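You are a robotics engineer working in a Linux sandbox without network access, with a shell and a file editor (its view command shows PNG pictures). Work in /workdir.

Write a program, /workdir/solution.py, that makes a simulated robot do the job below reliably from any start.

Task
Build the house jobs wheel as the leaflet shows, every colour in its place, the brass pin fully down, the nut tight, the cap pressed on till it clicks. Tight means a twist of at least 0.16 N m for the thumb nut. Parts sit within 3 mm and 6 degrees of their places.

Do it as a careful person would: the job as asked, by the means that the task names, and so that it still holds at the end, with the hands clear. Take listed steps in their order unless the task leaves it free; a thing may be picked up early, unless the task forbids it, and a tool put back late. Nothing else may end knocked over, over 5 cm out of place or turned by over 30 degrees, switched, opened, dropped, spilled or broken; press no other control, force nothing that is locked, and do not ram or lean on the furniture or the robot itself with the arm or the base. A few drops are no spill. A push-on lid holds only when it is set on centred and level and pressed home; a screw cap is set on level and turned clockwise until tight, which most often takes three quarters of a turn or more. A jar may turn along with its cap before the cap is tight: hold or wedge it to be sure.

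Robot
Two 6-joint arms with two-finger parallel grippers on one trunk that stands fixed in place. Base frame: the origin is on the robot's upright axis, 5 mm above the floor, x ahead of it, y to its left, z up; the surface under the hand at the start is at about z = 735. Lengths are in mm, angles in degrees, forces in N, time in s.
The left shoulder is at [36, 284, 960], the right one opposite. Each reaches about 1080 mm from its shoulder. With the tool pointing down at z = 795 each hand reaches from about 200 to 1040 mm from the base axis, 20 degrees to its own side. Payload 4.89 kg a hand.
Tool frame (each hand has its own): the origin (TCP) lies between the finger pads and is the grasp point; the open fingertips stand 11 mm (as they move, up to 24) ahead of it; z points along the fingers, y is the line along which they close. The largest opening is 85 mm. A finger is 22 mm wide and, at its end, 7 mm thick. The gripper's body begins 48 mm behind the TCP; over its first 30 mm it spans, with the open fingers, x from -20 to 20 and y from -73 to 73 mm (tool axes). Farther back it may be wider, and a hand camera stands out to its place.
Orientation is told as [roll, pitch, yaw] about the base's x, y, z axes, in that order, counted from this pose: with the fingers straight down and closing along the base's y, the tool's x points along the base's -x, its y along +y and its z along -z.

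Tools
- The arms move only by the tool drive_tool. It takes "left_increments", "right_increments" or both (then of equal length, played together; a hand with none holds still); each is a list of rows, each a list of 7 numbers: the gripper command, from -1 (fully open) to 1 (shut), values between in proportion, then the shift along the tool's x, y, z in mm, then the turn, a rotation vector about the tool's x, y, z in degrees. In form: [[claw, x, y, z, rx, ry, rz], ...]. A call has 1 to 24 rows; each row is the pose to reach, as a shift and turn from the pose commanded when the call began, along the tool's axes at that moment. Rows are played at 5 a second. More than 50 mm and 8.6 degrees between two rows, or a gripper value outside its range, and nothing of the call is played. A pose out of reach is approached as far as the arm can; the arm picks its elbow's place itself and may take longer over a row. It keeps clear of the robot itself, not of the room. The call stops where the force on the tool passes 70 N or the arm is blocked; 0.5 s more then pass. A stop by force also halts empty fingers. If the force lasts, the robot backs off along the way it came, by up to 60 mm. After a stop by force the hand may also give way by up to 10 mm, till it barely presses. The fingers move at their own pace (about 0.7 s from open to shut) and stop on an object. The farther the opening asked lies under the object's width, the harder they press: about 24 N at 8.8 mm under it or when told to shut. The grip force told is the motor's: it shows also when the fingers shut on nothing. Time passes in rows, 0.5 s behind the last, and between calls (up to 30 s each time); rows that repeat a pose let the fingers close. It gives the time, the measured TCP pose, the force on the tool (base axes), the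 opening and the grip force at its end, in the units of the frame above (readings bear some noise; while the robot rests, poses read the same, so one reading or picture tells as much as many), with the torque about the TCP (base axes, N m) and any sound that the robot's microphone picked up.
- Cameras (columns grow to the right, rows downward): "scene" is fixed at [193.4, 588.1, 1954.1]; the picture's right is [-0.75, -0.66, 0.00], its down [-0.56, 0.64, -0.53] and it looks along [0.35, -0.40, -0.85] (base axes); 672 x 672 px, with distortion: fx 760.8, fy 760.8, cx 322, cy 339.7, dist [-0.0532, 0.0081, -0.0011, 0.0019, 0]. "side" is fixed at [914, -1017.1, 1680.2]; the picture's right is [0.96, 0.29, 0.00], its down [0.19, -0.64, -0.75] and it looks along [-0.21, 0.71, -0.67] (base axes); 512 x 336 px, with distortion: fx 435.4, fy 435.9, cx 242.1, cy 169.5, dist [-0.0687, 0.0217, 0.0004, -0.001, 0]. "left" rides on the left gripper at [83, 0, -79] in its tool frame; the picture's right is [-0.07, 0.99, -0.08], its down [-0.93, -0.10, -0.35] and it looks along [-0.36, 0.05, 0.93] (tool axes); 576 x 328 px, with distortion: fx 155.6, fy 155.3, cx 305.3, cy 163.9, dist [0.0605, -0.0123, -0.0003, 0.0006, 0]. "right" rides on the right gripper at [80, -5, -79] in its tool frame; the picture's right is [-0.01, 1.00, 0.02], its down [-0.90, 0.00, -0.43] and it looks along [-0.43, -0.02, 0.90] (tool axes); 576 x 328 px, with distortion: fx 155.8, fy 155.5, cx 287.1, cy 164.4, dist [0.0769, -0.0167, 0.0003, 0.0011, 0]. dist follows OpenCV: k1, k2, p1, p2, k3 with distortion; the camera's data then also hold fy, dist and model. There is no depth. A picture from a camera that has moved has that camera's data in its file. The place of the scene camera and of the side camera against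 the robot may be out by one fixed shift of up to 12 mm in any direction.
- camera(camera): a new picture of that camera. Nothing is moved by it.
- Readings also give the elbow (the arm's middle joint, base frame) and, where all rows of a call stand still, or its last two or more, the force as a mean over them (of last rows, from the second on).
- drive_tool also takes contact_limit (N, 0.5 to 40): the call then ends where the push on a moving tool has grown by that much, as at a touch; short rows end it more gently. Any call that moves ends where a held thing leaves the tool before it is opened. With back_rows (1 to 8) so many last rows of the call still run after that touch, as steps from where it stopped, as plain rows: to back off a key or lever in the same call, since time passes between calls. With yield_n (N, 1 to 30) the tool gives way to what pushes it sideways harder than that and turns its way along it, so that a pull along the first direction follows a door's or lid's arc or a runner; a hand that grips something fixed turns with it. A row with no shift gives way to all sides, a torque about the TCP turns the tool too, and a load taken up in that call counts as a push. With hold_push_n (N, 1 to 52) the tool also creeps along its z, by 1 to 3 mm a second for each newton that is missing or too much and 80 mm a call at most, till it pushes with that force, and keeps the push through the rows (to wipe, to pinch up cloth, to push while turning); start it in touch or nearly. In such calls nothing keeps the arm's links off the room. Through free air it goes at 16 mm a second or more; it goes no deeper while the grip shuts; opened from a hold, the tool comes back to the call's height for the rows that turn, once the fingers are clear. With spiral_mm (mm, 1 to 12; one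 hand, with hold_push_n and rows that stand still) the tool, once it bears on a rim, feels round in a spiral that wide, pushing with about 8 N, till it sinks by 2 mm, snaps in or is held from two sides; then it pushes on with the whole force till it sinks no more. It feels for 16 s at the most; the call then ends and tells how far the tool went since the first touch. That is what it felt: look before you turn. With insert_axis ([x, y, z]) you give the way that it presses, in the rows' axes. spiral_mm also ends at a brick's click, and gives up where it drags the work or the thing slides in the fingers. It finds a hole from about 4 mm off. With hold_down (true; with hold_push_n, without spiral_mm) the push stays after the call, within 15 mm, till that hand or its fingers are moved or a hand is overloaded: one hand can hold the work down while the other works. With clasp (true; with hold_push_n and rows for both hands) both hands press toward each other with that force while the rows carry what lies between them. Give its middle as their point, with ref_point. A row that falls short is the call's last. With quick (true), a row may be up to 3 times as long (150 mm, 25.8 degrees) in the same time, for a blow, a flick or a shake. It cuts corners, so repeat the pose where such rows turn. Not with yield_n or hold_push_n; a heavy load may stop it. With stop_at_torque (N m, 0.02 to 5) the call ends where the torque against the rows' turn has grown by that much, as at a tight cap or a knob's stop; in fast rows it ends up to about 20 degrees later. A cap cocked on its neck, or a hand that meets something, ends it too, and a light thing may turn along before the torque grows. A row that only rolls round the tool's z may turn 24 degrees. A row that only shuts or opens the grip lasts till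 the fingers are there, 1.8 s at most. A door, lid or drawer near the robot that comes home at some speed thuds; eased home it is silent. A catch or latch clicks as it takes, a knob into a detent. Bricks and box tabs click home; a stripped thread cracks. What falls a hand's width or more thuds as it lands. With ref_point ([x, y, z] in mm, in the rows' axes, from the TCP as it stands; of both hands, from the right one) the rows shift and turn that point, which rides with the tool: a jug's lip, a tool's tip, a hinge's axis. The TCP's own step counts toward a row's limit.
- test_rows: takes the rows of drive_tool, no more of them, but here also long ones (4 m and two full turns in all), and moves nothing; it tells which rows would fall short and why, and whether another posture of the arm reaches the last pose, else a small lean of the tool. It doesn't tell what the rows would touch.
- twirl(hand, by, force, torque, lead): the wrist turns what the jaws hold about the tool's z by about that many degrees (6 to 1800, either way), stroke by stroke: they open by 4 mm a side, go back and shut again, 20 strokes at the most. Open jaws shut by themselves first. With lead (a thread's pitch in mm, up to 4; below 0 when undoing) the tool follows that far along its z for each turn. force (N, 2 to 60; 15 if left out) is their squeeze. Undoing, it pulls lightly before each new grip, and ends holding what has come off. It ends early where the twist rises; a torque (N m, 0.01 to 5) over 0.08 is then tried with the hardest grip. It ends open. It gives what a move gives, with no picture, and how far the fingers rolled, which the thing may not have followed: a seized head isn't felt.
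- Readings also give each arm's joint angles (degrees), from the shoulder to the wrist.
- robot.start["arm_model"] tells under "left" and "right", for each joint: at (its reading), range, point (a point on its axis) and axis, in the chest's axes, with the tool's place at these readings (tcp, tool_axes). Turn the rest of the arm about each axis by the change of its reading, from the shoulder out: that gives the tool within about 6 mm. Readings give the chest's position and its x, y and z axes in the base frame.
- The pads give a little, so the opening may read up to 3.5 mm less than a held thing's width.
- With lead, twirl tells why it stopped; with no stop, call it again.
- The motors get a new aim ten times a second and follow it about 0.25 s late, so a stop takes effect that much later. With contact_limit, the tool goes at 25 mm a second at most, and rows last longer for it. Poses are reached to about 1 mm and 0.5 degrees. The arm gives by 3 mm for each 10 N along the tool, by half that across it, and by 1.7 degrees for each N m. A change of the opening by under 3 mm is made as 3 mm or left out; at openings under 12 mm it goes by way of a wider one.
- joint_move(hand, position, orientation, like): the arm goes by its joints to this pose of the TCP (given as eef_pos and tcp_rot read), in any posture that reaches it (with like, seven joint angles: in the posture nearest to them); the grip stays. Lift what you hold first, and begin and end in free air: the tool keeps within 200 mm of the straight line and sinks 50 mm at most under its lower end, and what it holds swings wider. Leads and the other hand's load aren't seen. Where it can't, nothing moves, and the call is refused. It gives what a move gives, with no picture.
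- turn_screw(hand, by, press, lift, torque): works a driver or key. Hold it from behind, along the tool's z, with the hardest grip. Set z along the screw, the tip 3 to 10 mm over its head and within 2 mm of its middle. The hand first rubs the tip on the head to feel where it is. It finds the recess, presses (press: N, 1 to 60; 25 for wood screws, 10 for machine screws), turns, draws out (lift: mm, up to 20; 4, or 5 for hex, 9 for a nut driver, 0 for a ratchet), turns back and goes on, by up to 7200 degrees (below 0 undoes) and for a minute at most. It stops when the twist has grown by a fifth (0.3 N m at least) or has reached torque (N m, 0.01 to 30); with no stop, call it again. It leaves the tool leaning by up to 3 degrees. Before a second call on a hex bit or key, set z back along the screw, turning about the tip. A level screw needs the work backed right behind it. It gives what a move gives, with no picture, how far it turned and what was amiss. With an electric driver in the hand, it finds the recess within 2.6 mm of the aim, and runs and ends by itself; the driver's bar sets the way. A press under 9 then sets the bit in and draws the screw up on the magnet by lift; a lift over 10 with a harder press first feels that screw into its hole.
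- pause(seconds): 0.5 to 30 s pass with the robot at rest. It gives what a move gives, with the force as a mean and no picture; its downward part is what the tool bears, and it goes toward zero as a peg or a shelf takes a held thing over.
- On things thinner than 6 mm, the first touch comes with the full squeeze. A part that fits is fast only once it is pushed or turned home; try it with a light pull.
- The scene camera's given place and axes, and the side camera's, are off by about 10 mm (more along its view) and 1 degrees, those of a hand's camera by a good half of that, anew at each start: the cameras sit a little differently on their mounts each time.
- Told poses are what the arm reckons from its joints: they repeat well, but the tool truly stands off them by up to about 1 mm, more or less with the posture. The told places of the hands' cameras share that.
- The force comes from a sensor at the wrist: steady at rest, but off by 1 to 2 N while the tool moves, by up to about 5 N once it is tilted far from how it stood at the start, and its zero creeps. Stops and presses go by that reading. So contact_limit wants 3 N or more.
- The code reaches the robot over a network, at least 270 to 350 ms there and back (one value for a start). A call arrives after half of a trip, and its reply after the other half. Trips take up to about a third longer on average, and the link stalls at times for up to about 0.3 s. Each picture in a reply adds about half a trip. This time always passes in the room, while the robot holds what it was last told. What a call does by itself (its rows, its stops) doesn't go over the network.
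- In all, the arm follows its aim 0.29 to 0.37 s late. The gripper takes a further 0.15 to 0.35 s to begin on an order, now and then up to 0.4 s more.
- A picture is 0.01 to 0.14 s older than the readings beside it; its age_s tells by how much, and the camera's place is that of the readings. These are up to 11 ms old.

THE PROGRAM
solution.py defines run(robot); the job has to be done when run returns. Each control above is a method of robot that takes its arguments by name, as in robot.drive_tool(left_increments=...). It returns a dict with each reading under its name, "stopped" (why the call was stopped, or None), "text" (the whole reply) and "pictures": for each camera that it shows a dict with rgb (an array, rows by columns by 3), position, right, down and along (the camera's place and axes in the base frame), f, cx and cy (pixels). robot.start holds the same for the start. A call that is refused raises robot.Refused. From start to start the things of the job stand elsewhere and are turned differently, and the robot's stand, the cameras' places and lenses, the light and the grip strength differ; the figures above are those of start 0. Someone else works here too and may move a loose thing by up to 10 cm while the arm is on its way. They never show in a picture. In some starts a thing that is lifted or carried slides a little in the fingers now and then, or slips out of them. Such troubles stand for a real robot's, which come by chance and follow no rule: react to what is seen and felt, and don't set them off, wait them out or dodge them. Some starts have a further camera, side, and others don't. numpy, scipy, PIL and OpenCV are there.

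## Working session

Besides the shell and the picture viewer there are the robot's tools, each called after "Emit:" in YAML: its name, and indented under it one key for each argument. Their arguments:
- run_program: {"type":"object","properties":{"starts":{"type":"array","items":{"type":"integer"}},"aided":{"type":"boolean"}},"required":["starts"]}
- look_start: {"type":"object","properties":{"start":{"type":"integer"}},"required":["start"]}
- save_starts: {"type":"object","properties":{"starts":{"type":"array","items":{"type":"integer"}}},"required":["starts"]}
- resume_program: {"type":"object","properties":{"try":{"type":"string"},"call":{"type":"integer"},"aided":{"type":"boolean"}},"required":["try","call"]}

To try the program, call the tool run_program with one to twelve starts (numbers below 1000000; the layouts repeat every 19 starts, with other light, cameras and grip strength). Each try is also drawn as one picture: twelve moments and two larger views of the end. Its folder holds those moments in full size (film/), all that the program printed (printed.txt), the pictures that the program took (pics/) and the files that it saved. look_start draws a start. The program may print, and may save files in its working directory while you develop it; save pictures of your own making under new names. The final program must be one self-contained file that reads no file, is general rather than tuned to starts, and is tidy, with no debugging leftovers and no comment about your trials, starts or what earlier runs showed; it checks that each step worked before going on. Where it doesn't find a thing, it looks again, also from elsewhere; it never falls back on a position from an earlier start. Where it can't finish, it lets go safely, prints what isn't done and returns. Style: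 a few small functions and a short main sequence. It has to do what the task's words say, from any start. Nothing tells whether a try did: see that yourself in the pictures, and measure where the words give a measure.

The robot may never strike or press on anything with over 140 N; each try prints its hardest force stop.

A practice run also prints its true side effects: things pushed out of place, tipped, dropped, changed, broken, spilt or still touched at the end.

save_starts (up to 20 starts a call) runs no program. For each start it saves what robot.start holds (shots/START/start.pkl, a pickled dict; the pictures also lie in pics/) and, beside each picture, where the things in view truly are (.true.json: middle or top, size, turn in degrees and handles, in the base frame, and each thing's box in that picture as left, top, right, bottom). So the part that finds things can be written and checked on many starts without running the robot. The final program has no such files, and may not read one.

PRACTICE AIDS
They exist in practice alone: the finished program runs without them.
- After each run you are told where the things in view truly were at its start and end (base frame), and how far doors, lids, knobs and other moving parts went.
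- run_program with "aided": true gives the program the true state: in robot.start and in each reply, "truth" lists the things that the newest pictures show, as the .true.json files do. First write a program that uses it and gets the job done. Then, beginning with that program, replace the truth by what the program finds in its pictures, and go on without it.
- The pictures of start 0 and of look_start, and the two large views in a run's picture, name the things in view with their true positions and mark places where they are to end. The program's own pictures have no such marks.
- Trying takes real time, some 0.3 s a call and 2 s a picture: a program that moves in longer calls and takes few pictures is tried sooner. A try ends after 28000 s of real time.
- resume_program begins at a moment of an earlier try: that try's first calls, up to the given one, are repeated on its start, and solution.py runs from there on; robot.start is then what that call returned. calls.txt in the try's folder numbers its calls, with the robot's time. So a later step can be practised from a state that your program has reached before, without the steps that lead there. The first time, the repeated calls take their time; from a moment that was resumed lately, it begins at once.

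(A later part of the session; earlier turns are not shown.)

View /workdir/v/a.png

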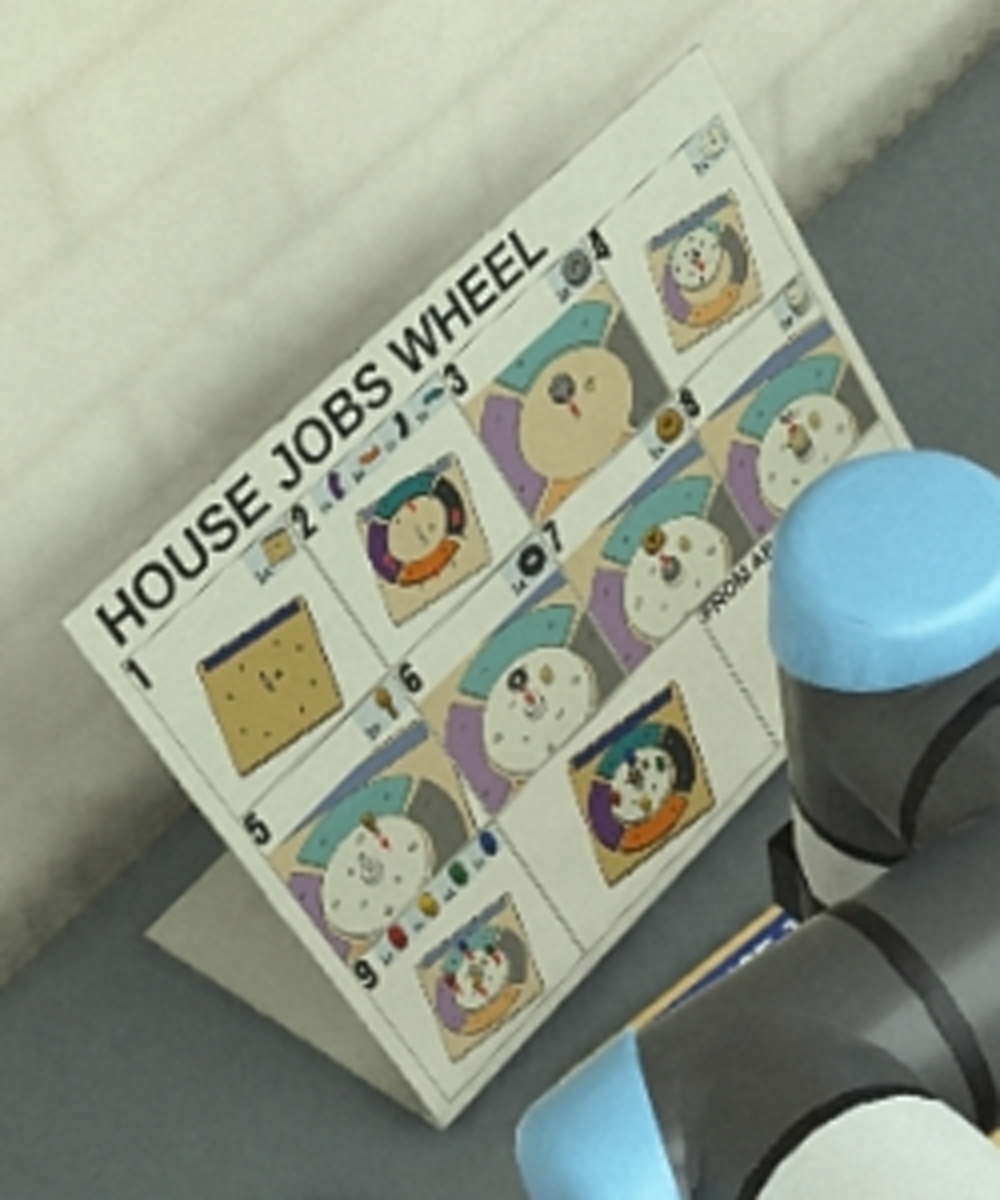

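View /workdir/v/b.png

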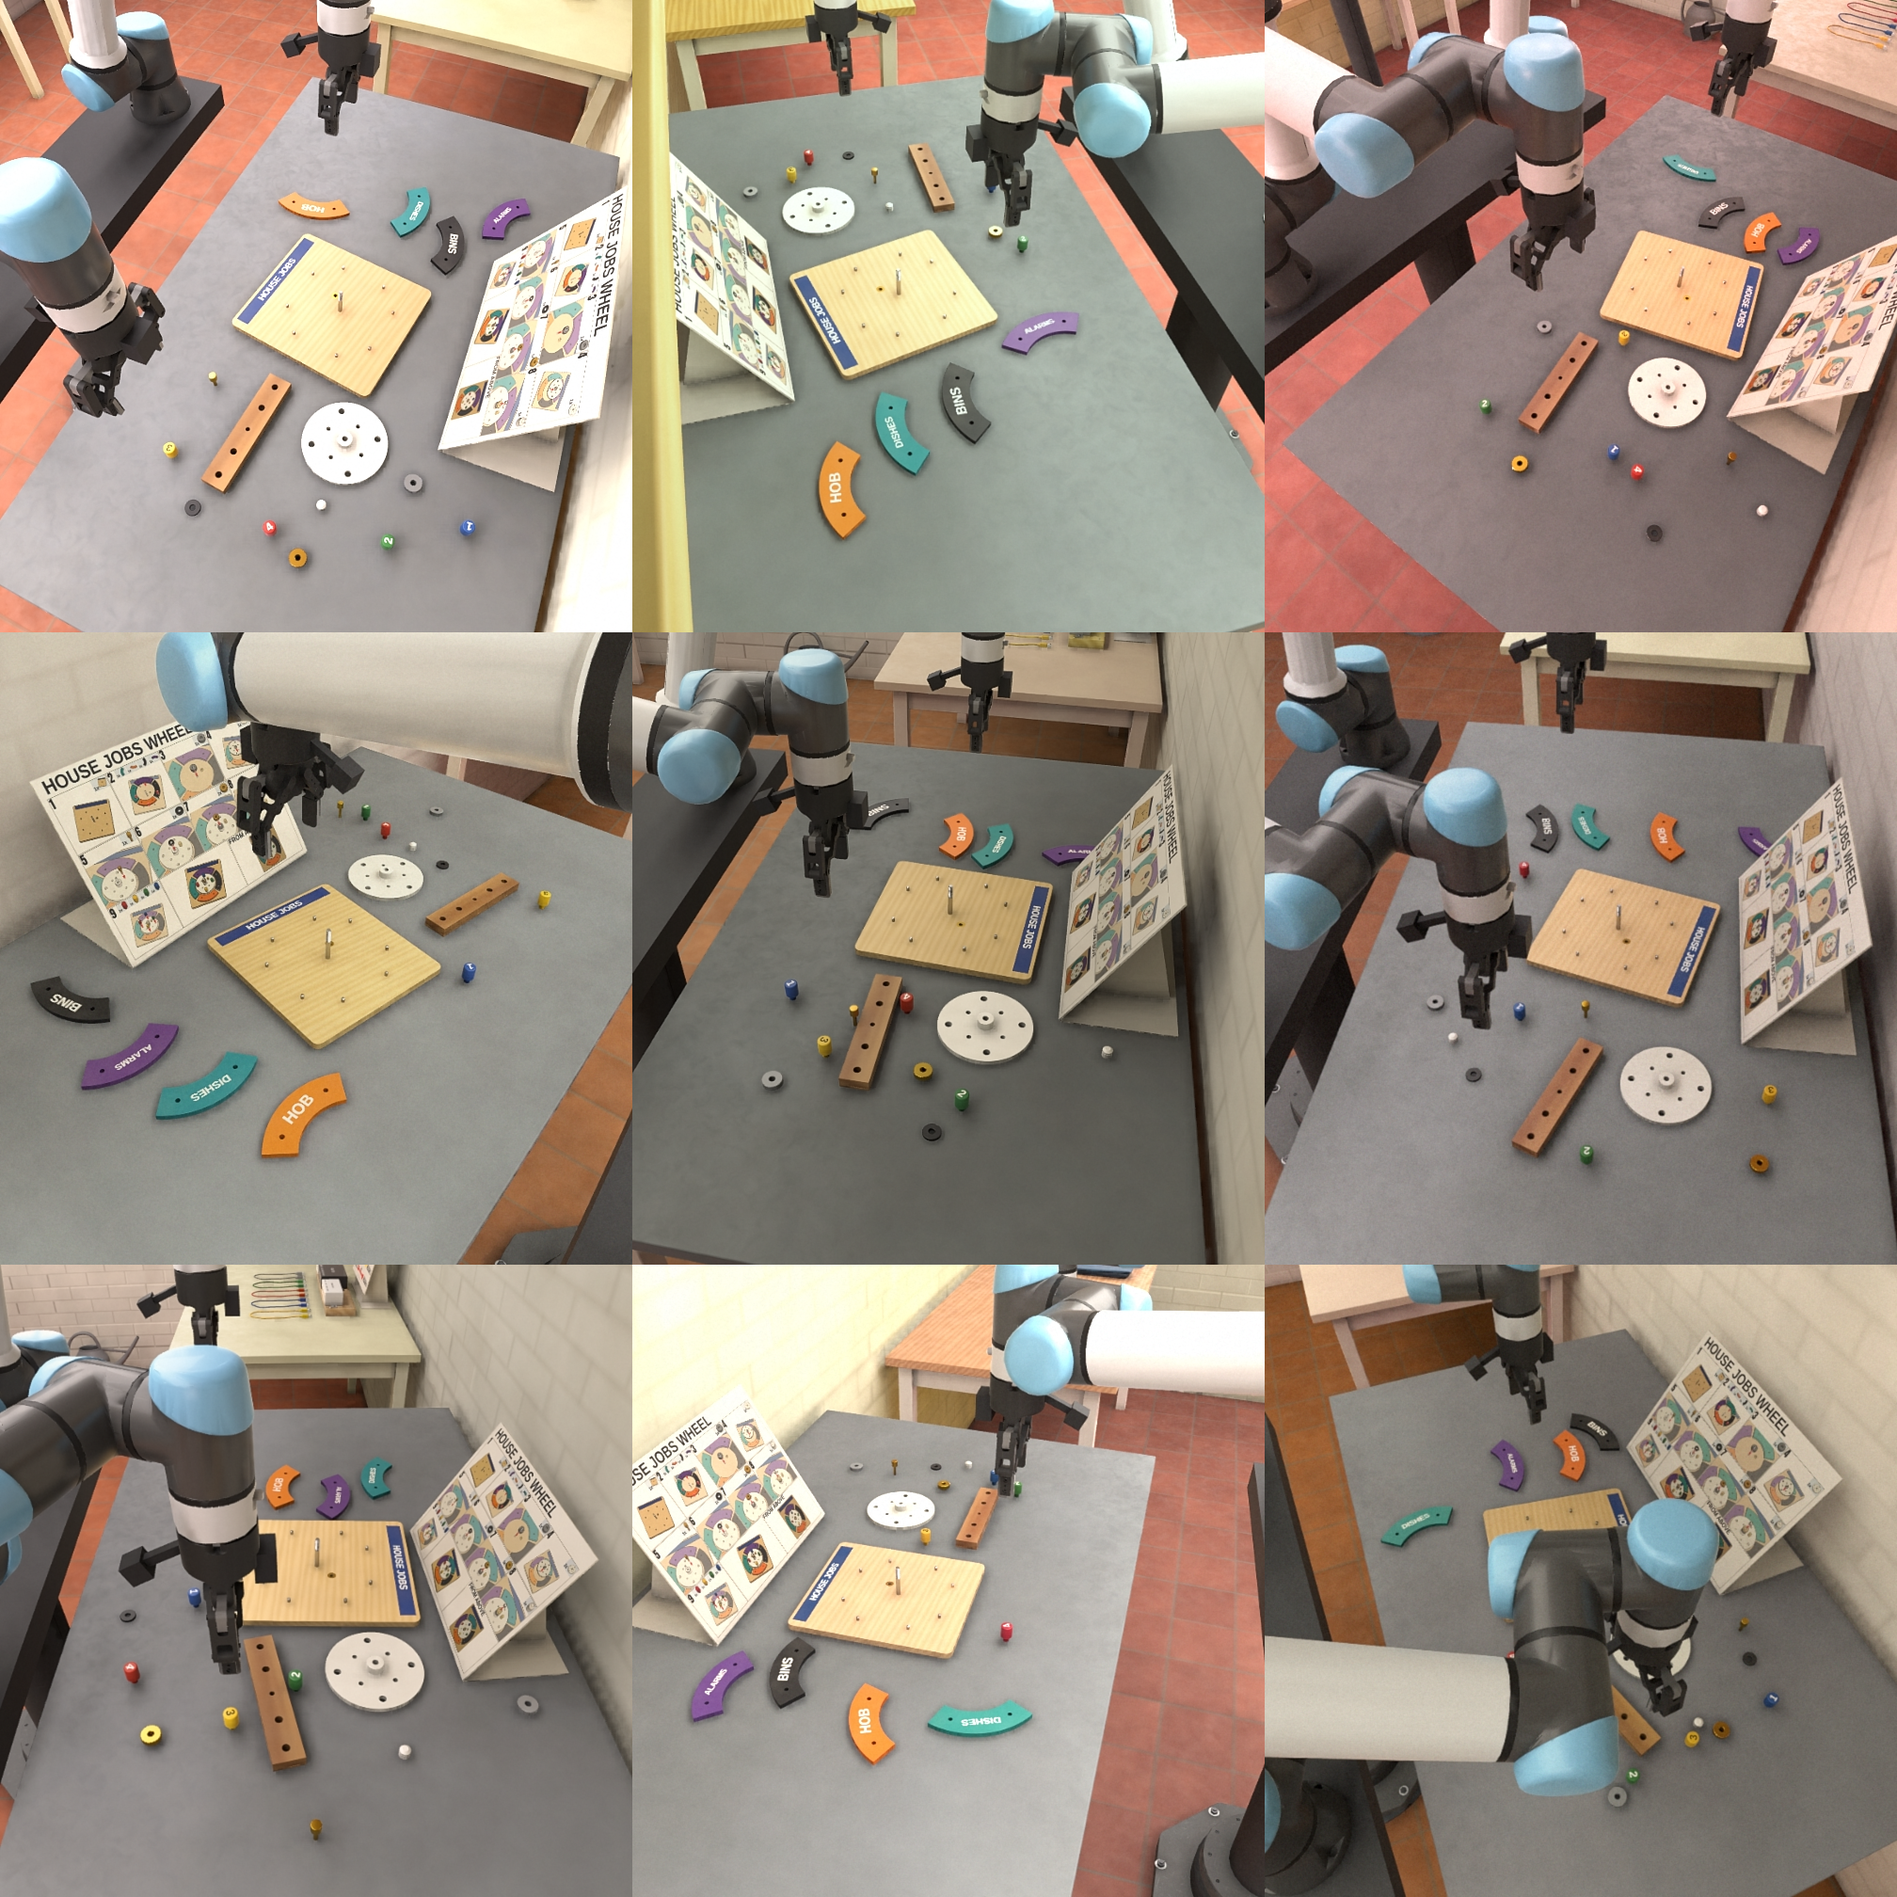

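```bash
cd /workdir; python3 -c "
import pickle, cv2, numpy as np
ims=[]
for s in range(10,19):
    d=pickle.load(open(f'shots/{s}/start.pkl','rb'))
    ims.append(cv2.resize(d['pictures']['scene']['rgb'][:,:,::-1],(672,672)))
cv2.imwrite('v/b.png', np.vstack([np.hstack(ims[i*3:i*3+3]) for i in range(3)]))
for s in range(19):
    d=pickle.load(open(f'shots/{s}/start.pkl','rb'))
    o=[]
    for h in ('left','right'):
        p=d['pictures'][h]
        o+= [p['f'], p['rgb'].shape[:2], np.round(p['position']-d[h+'_eef_pos']), np.round(p['along'],2), p['dist'][0],p['model']]
    print(s,*o)
"
python3 - <<'E'
import json,glob, numpy as np
for s in range(19):
    T={}
    try:
        t=json.load(open(f'/workdir/shots/{s}/pics/000_scene.true.json'))['things']
    except Exception as e: continue
    b=t[0]
    sm=[x for x in t if x['size'][0]<40]
    P=np.array([x['centre'][:2] for x in sm])
    D=np.linalg.norm(P[:,None]-P[None],axis=2)+np.eye(len(P))*999
    pl=np.array([x['centre'][:2] for x in t if 'plate' in x['name']])
    print(s,b['centre'],b['size'],b['yaw'],b['foot_top_z'],'small',P.min(0),P.max(0),round(D.min()),'plates',pl.min(0),pl.max(0),[ (x['name'],x['tilt']) for x in t if x['tilt']])
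E
```

```text
0 155.6 (328, 576) [-83.  -0.  77.] [ 0.36  0.05 -0.93] 0.0605 radial 155.8 (328, 576) [-80.  -4.  81.] [ 0.43 -0.02 -0.9 ] 0.0769 radial
1 130.3 (328, 576) [-78.  -6.  72.] [ 0.46  0.   -0.89] 0.1 radial 161.9 (328, 576) [-81.   6.  74.] [ 0.41 -0.02 -0.91] 0.1 radial
2 144.2 (328, 576) [-80.  -1.  77.] [ 0.51  0.01 -0.86] 0.0845 radial 165.3 (328, 576) [-76.   0.  74.] [ 0.5  -0.   -0.87] 0.1 radial
3 182.7 (328, 576) [-77.  -5.  72.] [ 0.46  0.03 -0.89] 0.1 radial 146.4 (328, 576) [-75.  -4.  75.] [ 0.46 -0.03 -0.89] 0.1 radial
4 141.8 (328, 576) [-85.   4.  75.] [ 0.4   0.   -0.91] 0.0944 radial 147.1 (328, 576) [-84.   3.  78.] [ 0.36  0.02 -0.93] 0.0615 radial
5 117.9 (328, 576) [-76.  -1.  77.] [ 0.35  0.06 -0.93] 0.1 radial 152.5 (328, 576) [-84.  -2.  77.] [ 0.38 -0.05 -0.92] 0.0874 radial
6 133.4 (328, 576) [-83.  -4.  77.] [ 0.44 -0.03 -0.9 ] 0.0669 radial 136.8 (328, 576) [-79.  -2.  81.] [ 0.43  0.06 -0.9 ] 0.1 radial
7 209.3 (328, 576) [-83.   4.  72.] [ 0.39 -0.03 -0.92] 0.1 radial 151.5 (328, 576) [-79.  -6.  77.] [ 0.49 -0.06 -0.87] 0.0623 radial
8 179.1 (328, 576) [-76.  -5.  73.] [ 0.45 -0.03 -0.89] 0.0781 radial 178.6 (328, 576) [-83.   4.  77.] [ 0.49  0.07 -0.87] 0.0844 radial
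9 207.6 (328, 576) [-75.  -6.  72.] [ 0.43 -0.01 -0.9 ] 0.1 radial 186.9 (328, 576) [-82.   6.  76.] [ 0.38  0.05 -0.92] 0.0649 radial
10 129.8 (328, 576) [-86.  -2.  77.] [ 0.37 -0.   -0.93] 0.0827 radial 196.3 (328, 576) [-82.   3.  81.] [ 0.38  0.01 -0.92] 0.0946 radial
11 229.0 (328, 576) [-80.  -6.  76.] [ 0.48 -0.04 -0.88] 0.0571 radial 179.6 (328, 576) [-76.  -1.  71.] [ 0.45  0.01 -0.89] 0.1 radial
12 204.9 (328, 576) [-77.  -2.  74.] [ 0.37  0.05 -0.93] 0.1 radial 152.2 (328, 576) [-78.  -2.  75.] [ 0.44  0.03 -0.9 ] 0.0793 radial
13 134.2 (328, 576) [-80.   6.  72.] [ 0.45  0.02 -0.89] 0.1 radial 180.7 (328, 576) [-82.  -4.  77.] [ 0.4   0.03 -0.91] 0.067 radial
14 122.8 (328, 576) [-80.   6.  74.] [ 0.36 -0.04 -0.93] 0.0879 radial 205.0 (328, 576) [-80.  -4.  79.] [ 0.48 -0.07 -0.87] 0.0787 radial
15 153.7 (328, 576) [-79.   4.  78.] [ 0.39 -0.03 -0.92] 0.0857 radial 157.4 (328, 576) [-78.  -4.  78.] [ 0.38 -0.03 -0.93] 0.0997 radial
16 166.8 (328, 576) [-80.  -6.  75.] [ 0.39  0.03 -0.92] 0.1 radial 182.3 (328, 576) [-80.   6.  78.] [ 0.45 -0.06 -0.89] 0.0896 radial
17 147.8 (328, 576) [-77.   1.  76.] [ 0.48  0.03 -0.88] 0.0862 radial 184.7 (328, 576) [-80.   1.  79.] [ 0.43  0.01 -0.9 ] 0.1 radial
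18 134.5 (328, 576) [-78.   5.  76.] [ 0.49 -0.04 -0.87] 0.1 radial 177.3 (328, 576) [-81.   1.  80.] [ 0.41  0.03 -0.91] 0.0764 radial
0 [678.0, 77.0, 770.0] [256.0, 284.0, 71.0] -93.0 [735.0, 805.0] small [ 412. -451.] [917. -53.] 61 plates [443. 299.] [846. 365.] []
1 [672.0, 25.0, 778.0] [274.0, 305.0, 76.0] 79.0 [741.0, 816.0] small [ 519. -433.] [1018. -206.] 62 plates [533. 273.] [948. 396.] []
2 [685.0, -27.0, 779.0] [263.0, 292.0, 73.0] -77.0 [743.0, 815.0] small [ 415. -474.] [899. -97.] 66 plates [449. 108.] [838. 328.] []
3 [690.0, 123.0, 767.0] [267.0, 296.0, 74.0] -74.0 [730.0, 804.0] small [ 514. -380.] [1034.  -67.] 52 plates [481. 392.] [835. 497.] []
4 [663.0, 57.0, 784.0] [260.0, 289.0, 72.0] -104.0 [748.0, 820.0] small [ 432. -476.] [989. -40.] 55 plates [504. 311.] [906. 381.] []
5 [655.0, 72.0, 772.0] [287.0, 319.0, 79.0] -95.0 [732.0, 811.0] small [ 412. -411.] [ 935. -181.] 62 plates [425. 325.] [881. 413.] []
6 [657.0, -5.0, 773.0] [254.0, 282.0, 70.0] -103.0 [738.0, 808.0] small [ 366. -455.] [907. 123.] 77 plates [456. 271.] [906. 290.] []
7 [657.0, -115.0, 780.0] [288.0, 320.0, 79.0] -95.0 [740.0, 820.0] small [ 302. -624.] [ 929. -190.] 114 plates [479. 129.] [810. 200.] []
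8 [807.0, 54.0, 779.0] [259.0, 288.0, 72.0] -90.0 [743.0, 814.0] small [ 586. -457.] [1033.  112.] 69 plates [588. 279.] [992. 349.] []
9 [646.0, -90.0, 770.0] [276.0, 307.0, 76.0] -103.0 [732.0, 808.0] small [ 451. -563.] [ 866. -276.] 37 plates [391. 108.] [864. 203.] []
10 [809.0, 93.0, 774.0] [276.0, 307.0, 76.0] -92.0 [736.0, 812.0] small [ 562. -450.] [1010.  -33.] 53 plates [605. 328.] [956. 361.] [('peg holder', 90)]
11 [690.0, 27.0, 782.0] [290.0, 322.0, 80.0] -107.0 [742.0, 822.0] small [ 486. -456.] [ 946. -150.] 9 plates [508. 273.] [865. 307.] [('peg holder', 90)]
12 [662.0, 106.0, 768.0] [264.0, 293.0, 73.0] -111.0 [731.0, 804.0] small [ 417. -407.] [ 911. -123.] 38 plates [511. 345.] [892. 454.] []
14 [638.0, 42.0, 773.0] [290.0, 322.0, 80.0] -86.0 [733.0, 813.0] small [ 389. -472.] [ 875. -178.] 63 plates [351. 267.] [791. 326.] [('peg holder', 180)]
15 [561.0, -2.0, 777.0] [281.0, 312.0, 78.0] -87.0 [738.0, 816.0] small [ 493. -524.] [952. -22.] 46 plates [474. 212.] [923. 316.] [('room peg', 90)]
16 [757.0, 41.0, 770.0] [266.0, 295.0, 73.0] -88.0 [734.0, 807.0] small [ 559. -398.] [1047. -136.] 54 plates [470. 198.] [968. 453.] []
17 [663.0, 20.0, 772.0] [250.0, 278.0, 69.0] -98.0 [738.0, 807.0] small [ 476. -479.] [ 973. -235.] 48 plates [536. 242.] [929. 383.] []
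18 [634.0, 95.0, 780.0] [252.0, 280.0, 70.0] -101.0 [745.0, 815.0] small [ 392. -393.] [791.  -2.] 45 plates [421. 340.] [776. 388.] []
```

View /workdir/v/b.png

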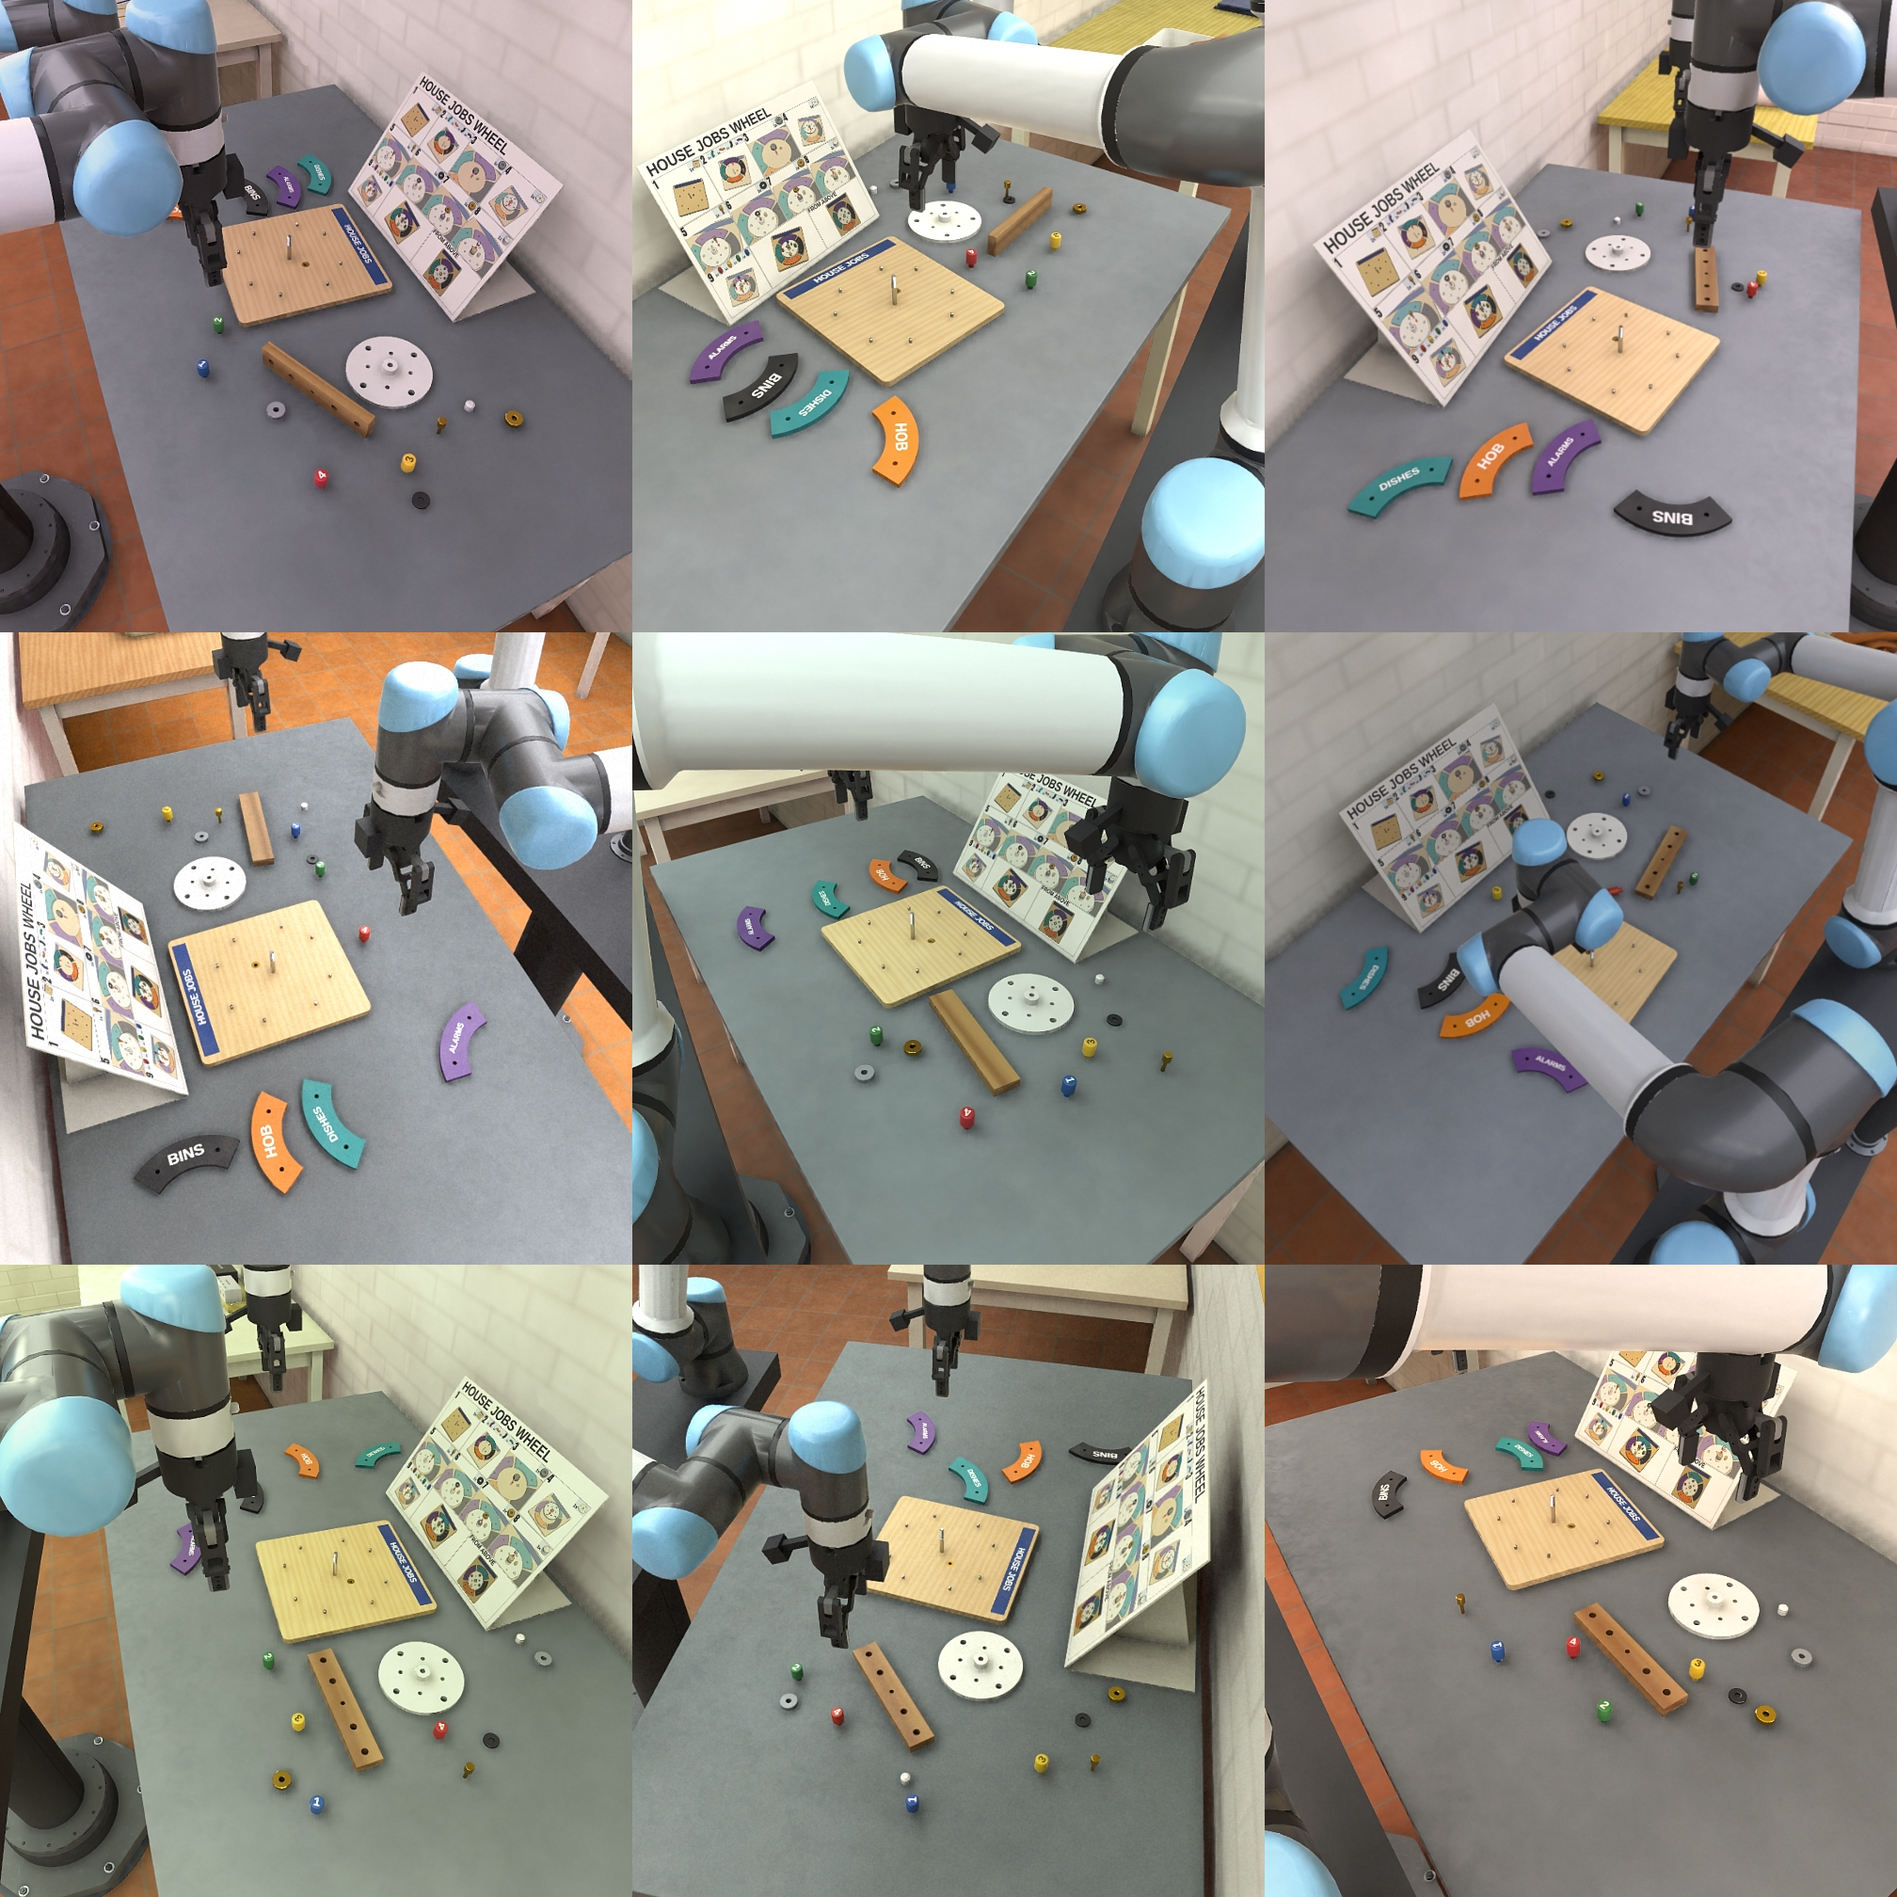

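Emit:
save_starts:
  starts: [19,20,21,22,23,24,25,26,27,28,29,30,31,32,33,34,35,36,37,53]

```text
shots/19: start.pkl, pics/000_scene.true.json, pics/000_right.true.json, pics/000_left.true.json, pics/000_side.true.json
shots/20: start.pkl, pics/000_scene.true.json, pics/000_right.true.json, pics/000_left.true.json, pics/000_side.true.json
shots/21: start.pkl, pics/000_scene.true.json, pics/000_right.true.json, pics/000_left.true.json, pics/000_side.true.json
shots/22: start.pkl, pics/000_scene.true.json, pics/000_right.true.json, pics/000_left.true.json, pics/000_side.true.json
shots/23: start.pkl, pics/000_scene.true.json, pics/000_right.true.json, pics/000_left.true.json, pics/000_side.true.json
shots/24: start.pkl, pics/000_scene.true.json, pics/000_right.true.json, pics/000_left.true.json, pics/000_side.true.json
shots/25: start.pkl, pics/000_scene.true.json, pics/000_right.true.json, pics/000_left.true.json, pics/000_side.true.json
shots/26: start.pkl, pics/000_scene.true.json, pics/000_right.true.json, pics/000_left.true.json, pics/000_side.true.json
shots/27: start.pkl, pics/000_scene.true.json, pics/000_right.true.json, pics/000_left.true.json, pics/000_side.true.json
shots/28: start.pkl, pics/000_scene.true.json, pics/000_right.true.json, pics/000_left.true.json, pics/000_side.true.json
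shots/29: start.pkl, pics/000_scene.true.json, pics/000_right.true.json, pics/000_left.true.json, pics/000_side.true.json
shots/30: start.pkl, pics/000_scene.true.json, pics/000_right.true.json, pics/000_left.true.json, pics/000_side.true.json
shots/31: start.pkl, pics/000_scene.true.json, pics/000_right.true.json, pics/000_left.true.json, pics/000_side.true.json
shots/32: start.pkl, 
shots/33: start.pkl, pics/000_scene.true.json, pics/000_right.true.json, pics/000_left.true.json, pics/000_side.true.json
shots/34: start.pkl, pics/000_scene.true.json, pics/000_right.true.json, pics/000_left.true.json, pics/000_side.true.json
shots/35: start.pkl, pics/000_scene.true.json, pics/000_right.true.json, pics/000_left.true.json, pics/000_side.true.json
shots/36: start.pkl, pics/000_scene.true.json, pics/000_right.true.json, pics/000_left.true.json, pics/000_side.true.json
shots/37: start.pkl, pics/000_scene.true.json, pics/000_right.true.json, pics/000_left.true.json, pics/000_side.true.json
shots/53: start.pkl, pics/000_scene.true.json, pics/000_right.true.json, pics/000_left.true.json, pics/000_side.true.json
```

```bash
cd /workdir; cat > lst.py <<'E'
import json,glob, numpy as np, sys
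def truth(s):
    T={}
    for f in glob.glob(f'/workdir/shots/{s}/pics/*.true.json'):
        for x in json.load(open(f))['things']: T[(x['name'],tuple(x['centre']))]=x
    return list(T.values())
if __name__=='__main__':
  for s in map(int,sys.argv[1:]):
    t=truth(s)
    if not t: continue
    b=[x for x in t if x['name']=='jobs board'][0]
    sm=[x for x in t if x['size'][0]<45]
    P=np.array([x['centre'][:2] for x in sm])
    D=np.linalg.norm(P[:,None]-P[None],axis=2)+np.eye(len(P))*999
    pl=np.array([x['centre'][:2] for x in t if 'plate' in x['name']])
    print(s,len(t),b['centre'],b['size'],b['yaw'],b['foot_top_z'],'small',P.min(0),P.max(0),round(D.min()),'plates',pl.min(0),pl.max(0),[ (x['name'],x['tilt']) for x in t if x['tilt']])
E
python3 lst.py $(seq 19 37) 53; python3 -c "
from lst import *
for s in (11,30,15):
  for x in truth(s): print(s,x['name'],x['centre'],x['size'],x['yaw'],x['tilt'],x['foot_top_z'])
"
```

```text
19 16 [678.0, 77.0, 770.0] [256.0, 284.0, 71.0] -93.0 [735.0, 805.0] small [ 412. -451.] [917. -53.] 61 plates [443. 299.] [846. 365.] []
20 16 [672.0, 25.0, 778.0] [274.0, 305.0, 76.0] 79.0 [741.0, 816.0] small [ 520. -432.] [1018. -206.] 61 plates [533. 274.] [948. 396.] []
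21 16 [685.0, -27.0, 779.0] [263.0, 292.0, 73.0] -77.0 [743.0, 815.0] small [ 415. -474.] [899. -97.] 66 plates [449. 108.] [838. 328.] []
22 16 [690.0, 123.0, 767.0] [267.0, 296.0, 74.0] -74.0 [730.0, 804.0] small [ 514. -380.] [1034.  -67.] 52 plates [481. 392.] [835. 497.] []
23 16 [663.0, 57.0, 784.0] [260.0, 289.0, 72.0] -104.0 [748.0, 820.0] small [ 432. -476.] [989. -40.] 55 plates [504. 311.] [906. 381.] []
24 16 [654.0, 72.0, 772.0] [287.0, 319.0, 79.0] -95.0 [732.0, 811.0] small [ 412. -411.] [ 935. -180.] 62 plates [425. 326.] [881. 414.] []
25 16 [657.0, -5.0, 773.0] [254.0, 282.0, 70.0] -103.0 [738.0, 808.0] small [ 366. -455.] [907. 123.] 77 plates [456. 271.] [906. 290.] []
26 16 [657.0, -116.0, 780.0] [288.0, 320.0, 79.0] -95.0 [740.0, 820.0] small [ 302. -624.] [ 929. -190.] 115 plates [479. 129.] [810. 199.] []
27 16 [807.0, 54.0, 779.0] [259.0, 288.0, 72.0] -90.0 [743.0, 814.0] small [ 586. -457.] [1032.  112.] 69 plates [588. 279.] [992. 348.] []
28 16 [646.0, -90.0, 770.0] [276.0, 307.0, 76.0] -103.0 [732.0, 808.0] small [ 451. -563.] [ 866. -276.] 37 plates [391. 108.] [864. 203.] []
29 16 [809.0, 93.0, 774.0] [276.0, 307.0, 76.0] -92.0 [736.0, 812.0] small [ 562. -450.] [1010.  -33.] 53 plates [605. 328.] [956. 361.] [('peg holder', 90)]
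30 16 [690.0, 27.0, 782.0] [290.0, 322.0, 80.0] -107.0 [742.0, 822.0] small [ 486. -456.] [ 946. -150.] 9 plates [508. 273.] [865. 307.] [('peg holder', 90)]
31 16 [662.0, 106.0, 768.0] [264.0, 293.0, 73.0] -111.0 [731.0, 804.0] small [ 417. -407.] [ 911. -123.] 38 plates [511. 345.] [892. 454.] []
33 16 [638.0, 42.0, 773.0] [290.0, 322.0, 80.0] -87.0 [733.0, 813.0] small [ 389. -472.] [ 875. -178.] 63 plates [351. 267.] [791. 325.] [('peg holder', 180)]
34 16 [561.0, -2.0, 777.0] [281.0, 312.0, 78.0] -87.0 [738.0, 816.0] small [ 493. -524.] [952. -22.] 46 plates [474. 212.] [923. 316.] [('room peg', 90)]
35 16 [757.0, 41.0, 770.0] [266.0, 295.0, 73.0] -88.0 [734.0, 807.0] small [ 559. -398.] [1047. -136.] 54 plates [470. 198.] [968. 453.] []
36 16 [663.0, 20.0, 772.0] [250.0, 278.0, 69.0] -98.0 [738.0, 807.0] small [ 476. -479.] [ 973. -235.] 48 plates [536. 242.] [929. 383.] []
37 16 [634.0, 95.0, 780.0] [252.0, 280.0, 70.0] -101.0 [745.0, 815.0] small [ 392. -393.] [791.  -2.] 45 plates [421. 340.] [776. 388.] []
53 16 [561.0, -2.0, 777.0] [281.0, 312.0, 78.0] -87.0 [738.0, 816.0] small [ 493. -525.] [952. -22.] 46 plates [474. 212.] [923. 316.] [('room peg', 90)]
11 jobs board [690.0, 27.0, 782.0] [290.0, 322.0, 80.0] -107.0 0 [742.0, 822.0]
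11 alarms plate [865.0, 273.0, 747.0] [176.0, 69.0, 10.0] -90.0 0 [742.0, 752.0]
11 bins plate [757.0, 307.0, 747.0] [176.0, 69.0, 10.0] 89.0 0 [742.0, 752.0]
11 hob plate [508.0, 297.0, 747.0] [176.0, 69.0, 10.0] 124.0 0 [742.0, 752.0]
11 dishes plate [665.0, 298.0, 747.0] [176.0, 69.0, 10.0] 83.0 0 [742.0, 752.0]
11 spacer [916.0, -356.0, 747.0] [32.0, 32.0, 10.0] -141.0 0 [742.0, 752.0]
11 rota wheel [741.0, -271.0, 754.0] [154.0, 154.0, 24.0] -57.0 0 [742.0, 766.0]
11 washer [660.0, -423.0, 745.0] [28.0, 28.0, 5.0] -178.0 0 [742.0, 747.0]
11 room peg [792.0, -391.0, 760.0] [21.0, 21.0, 36.0] -145.0 0 [742.0, 779.0]
11 room peg [486.0, -150.0, 760.0] [21.0, 21.0, 36.0] 159.0 0 [742.0, 779.0]
11 room peg [495.0, -292.0, 760.0] [21.0, 21.0, 36.0] 48.0 0 [742.0, 779.0]
11 room peg [617.0, -157.0, 760.0] [21.0, 21.0, 36.0] 71.0 0 [742.0, 779.0]
11 stop pin [668.0, -427.0, 768.0] [15.0, 15.0, 41.0] -145.0 0 [747.0, 788.0]
11 thumb nut [504.0, -456.0, 750.0] [30.0, 30.0, 15.0] -139.0 0 [742.0, 757.0]
11 end cap [946.0, -303.0, 750.0] [16.0, 16.0, 16.0] 52.0 0 [742.0, 758.0]
11 peg holder [588.0, -328.0, 766.0] [236.0, 47.0, 19.0] -96.0 90 [742.0, 789.0]
30 jobs board [690.0, 27.0, 782.0] [290.0, 322.0, 80.0] -107.0 0 [742.0, 822.0]
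30 alarms plate [865.0, 273.0, 747.0] [176.0, 69.0, 10.0] -90.0 0 [742.0, 752.0]
30 bins plate [757.0, 307.0, 747.0] [176.0, 69.0, 10.0] 89.0 0 [742.0, 752.0]
30 hob plate [508.0, 297.0, 747.0] [176.0, 69.0, 10.0] 124.0 0 [742.0, 752.0]
30 dishes plate [665.0, 298.0, 747.0] [176.0, 69.0, 10.0] 83.0 0 [742.0, 752.0]
30 spacer [916.0, -356.0, 747.0] [32.0, 32.0, 10.0] -141.0 0 [742.0, 752.0]
30 rota wheel [741.0, -271.0, 754.0] [154.0, 154.0, 24.0] -57.0 0 [742.0, 766.0]
30 washer [660.0, -423.0, 745.0] [28.0, 28.0, 5.0] -178.0 0 [742.0, 747.0]
30 room peg [792.0, -391.0, 760.0] [21.0, 21.0, 36.0] -145.0 0 [742.0, 779.0]
30 room peg [486.0, -150.0, 760.0] [21.0, 21.0, 36.0] 159.0 0 [742.0, 779.0]
30 room peg [495.0, -292.0, 760.0] [21.0, 21.0, 36.0] 48.0 0 [742.0, 779.0]
30 room peg [617.0, -157.0, 760.0] [21.0, 21.0, 36.0] 71.0 0 [742.0, 779.0]
30 stop pin [668.0, -427.0, 768.0] [15.0, 15.0, 41.0] -145.0 0 [747.0, 788.0]
30 thumb nut [504.0, -456.0, 750.0] [30.0, 30.0, 15.0] -139.0 0 [742.0, 757.0]
30 end cap [946.0, -303.0, 750.0] [16.0, 16.0, 16.0] 52.0 0 [742.0, 758.0]
30 peg holder [588.0, -328.0, 766.0] [236.0, 47.0, 19.0] -96.0 90 [742.0, 789.0]
15 jobs board [561.0, -2.0, 777.0] [281.0, 312.0, 78.0] -87.0 0 [738.0, 816.0]
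15 alarms plate [474.0, 236.0, 743.0] [171.0, 67.0, 9.0] -166.0 0 [738.0, 748.0]
15 bins plate [781.0, 212.0, 743.0] [171.0, 67.0, 9.0] 94.0 0 [738.0, 748.0]
15 hob plate [668.0, 239.0, 743.0] [171.0, 67.0, 9.0] 69.0 0 [738.0, 748.0]
15 dishes plate [923.0, 316.0, 743.0] [171.0, 67.0, 9.0] 106.0 0 [738.0, 748.0]
15 spacer [760.0, -524.0, 743.0] [31.0, 31.0, 9.0] 145.0 0 [738.0, 748.0]
15 rota wheel [765.0, -320.0, 750.0] [149.0, 149.0, 23.0] -72.0 0 [738.0, 761.0]
15 washer [952.0, -364.0, 741.0] [27.0, 27.0, 5.0] -41.0 0 [738.0, 743.0]
15 room peg [770.0, -455.0, 756.0] [21.0, 21.0, 35.0] -1.0 0 [738.0, 774.0]
15 room peg [493.0, -341.0, 756.0] [21.0, 21.0, 35.0] 0.0 0 [738.0, 774.0]
15 room peg [835.0, -22.0, 756.0] [21.0, 21.0, 35.0] -74.0 0 [738.0, 774.0]
15 room peg [624.0, -204.0, 749.0] [21.0, 21.0, 35.0] 142.0 90 [737.0, 760.0]
15 stop pin [505.0, -297.0, 758.0] [14.0, 14.0, 40.0] 139.0 0 [738.0, 778.0]
15 thumb nut [887.0, -492.0, 745.0] [29.0, 29.0, 15.0] -45.0 0 [738.0, 753.0]
15 end cap [757.0, -107.0, 746.0] [16.0, 16.0, 16.0] 95.0 0 [738.0, 754.0]
15 peg holder [587.0, -347.0, 748.0] [229.0, 46.0, 19.0] -79.0 0 [738.0, 757.0]
```

```bash
cd /workdir; mkdir -p dev; cat > dev/base0.py <<'E'
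import numpy as np, cv2, pickle, time, os
from scipy.spatial.transform import Rotation as Rot
R0 = np.diag([-1., 1, -1])
def ori(yaw=0, pitch=0, roll=0):
    return Rot.from_euler('xyz', [roll, pitch, yaw], degrees=True).as_matrix() @ R0
LOG=[]
class Arm:
    def __init__(s, robot, side):
        s.robot, s.side = robot, side
        s.claw = -1.
        s.read(robot.start)
    def read(s, r):
        s.r = r
        s.p = np.array(r[s.side+'_eef_pos'], float)
        s.R = Rot.from_euler('xyz', r[s.side+'_tcp_rot'], degrees=True).as_matrix() @ R0
        s.w = r[s.side+'_gripper_width']
        s.f = np.array(r[s.side+'_ft_force'])
        return r
    def rows(s, rows, **kw):
        return s.read(s.robot.drive_tool(**{s.side+'_increments': [[float(v) for v in r] for r in rows]}, **kw))
    def go(s, p, R=None, step=40, turn=8, hold=1, **kw):
        R = s.R if R is None else R
        while True:
            d = s.R.T @ (np.array(p, float) - s.p)
            w = Rot.from_matrix(s.R.T @ R).as_rotvec(degrees=True)
            n = max(1, int(np.ceil(max(np.linalg.norm(d)/step, np.linalg.norm(w)/turn))))
            rows = [[s.claw, *(d*k/n), *(w*k/n)] for k in range(1, n+1)]
            rows += [rows[-1]]*hold
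            r = s.rows(rows[:24], **kw)
            if n <= 24 or r['stopped']: return r
    def grip(s, width):
        s.claw = float(np.clip(1 - 2*width/85, -1, 1))
        return s.rows([[s.claw,0,0,0,0,0,0]])
    def shot(s, tag=''):
        r = s.robot.camera(camera=s.side)
        pic = dict(r['pictures'][s.side]); pic.update(tag=tag, p=s.p.copy(), R=s.R.copy(), side=s.side, w=s.w, truth=r.get('truth'))
        LOG.append(pic)
        return r
def dump():
    pickle.dump(LOG, open('log.pkl','wb'))
def find(robot, name):
    return [t for t in robot.start['truth'] if t['name']==name]
E
cat > dev/e1.py <<'E'
def run(robot):
    L, Rr = Arm(robot,'left'), Arm(robot,'right')
    print(os.getcwd(), type(robot), [a for a in dir(robot) if not a.startswith('_')])
    print(robot.start['truth'][:2])
    t=time.time()
    r=L.go([500,420,1000],ori()); print(time.time()-t, r.keys(), r['pictures'].keys()); print(r['text'])
    t=time.time()
    r=L.shot('a'); print(time.time()-t, r.keys(), r['text'])
    for p,o in [([720,60,1000],ori(0,-25)),([790,-70,880],ori(0,-25)),([790,60,880],ori(0,-25)),([790,190,880],ori(0,-25)),([830,-40,950],ori(0,-25)),([830,150,950],ori(0,-25)),([720,77,900],ori()),([700,77,840],ori()),([760,-204,810],ori()),([790,-340,800],ori()),([920,-342,780],ori()),([580,-451,780],ori()),([420,-228,780],ori()),([810,-405,800],ori())]:
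        r=Rr.go(p,o); print(p,r['stopped'],Rr.p,r['right_tcp_rot'],r['right_joint angles'],r['clock']); Rr.shot()
    dump()
E
cat dev/base0.py dev/e1.py > solution.py
```

```text
(no output)
```

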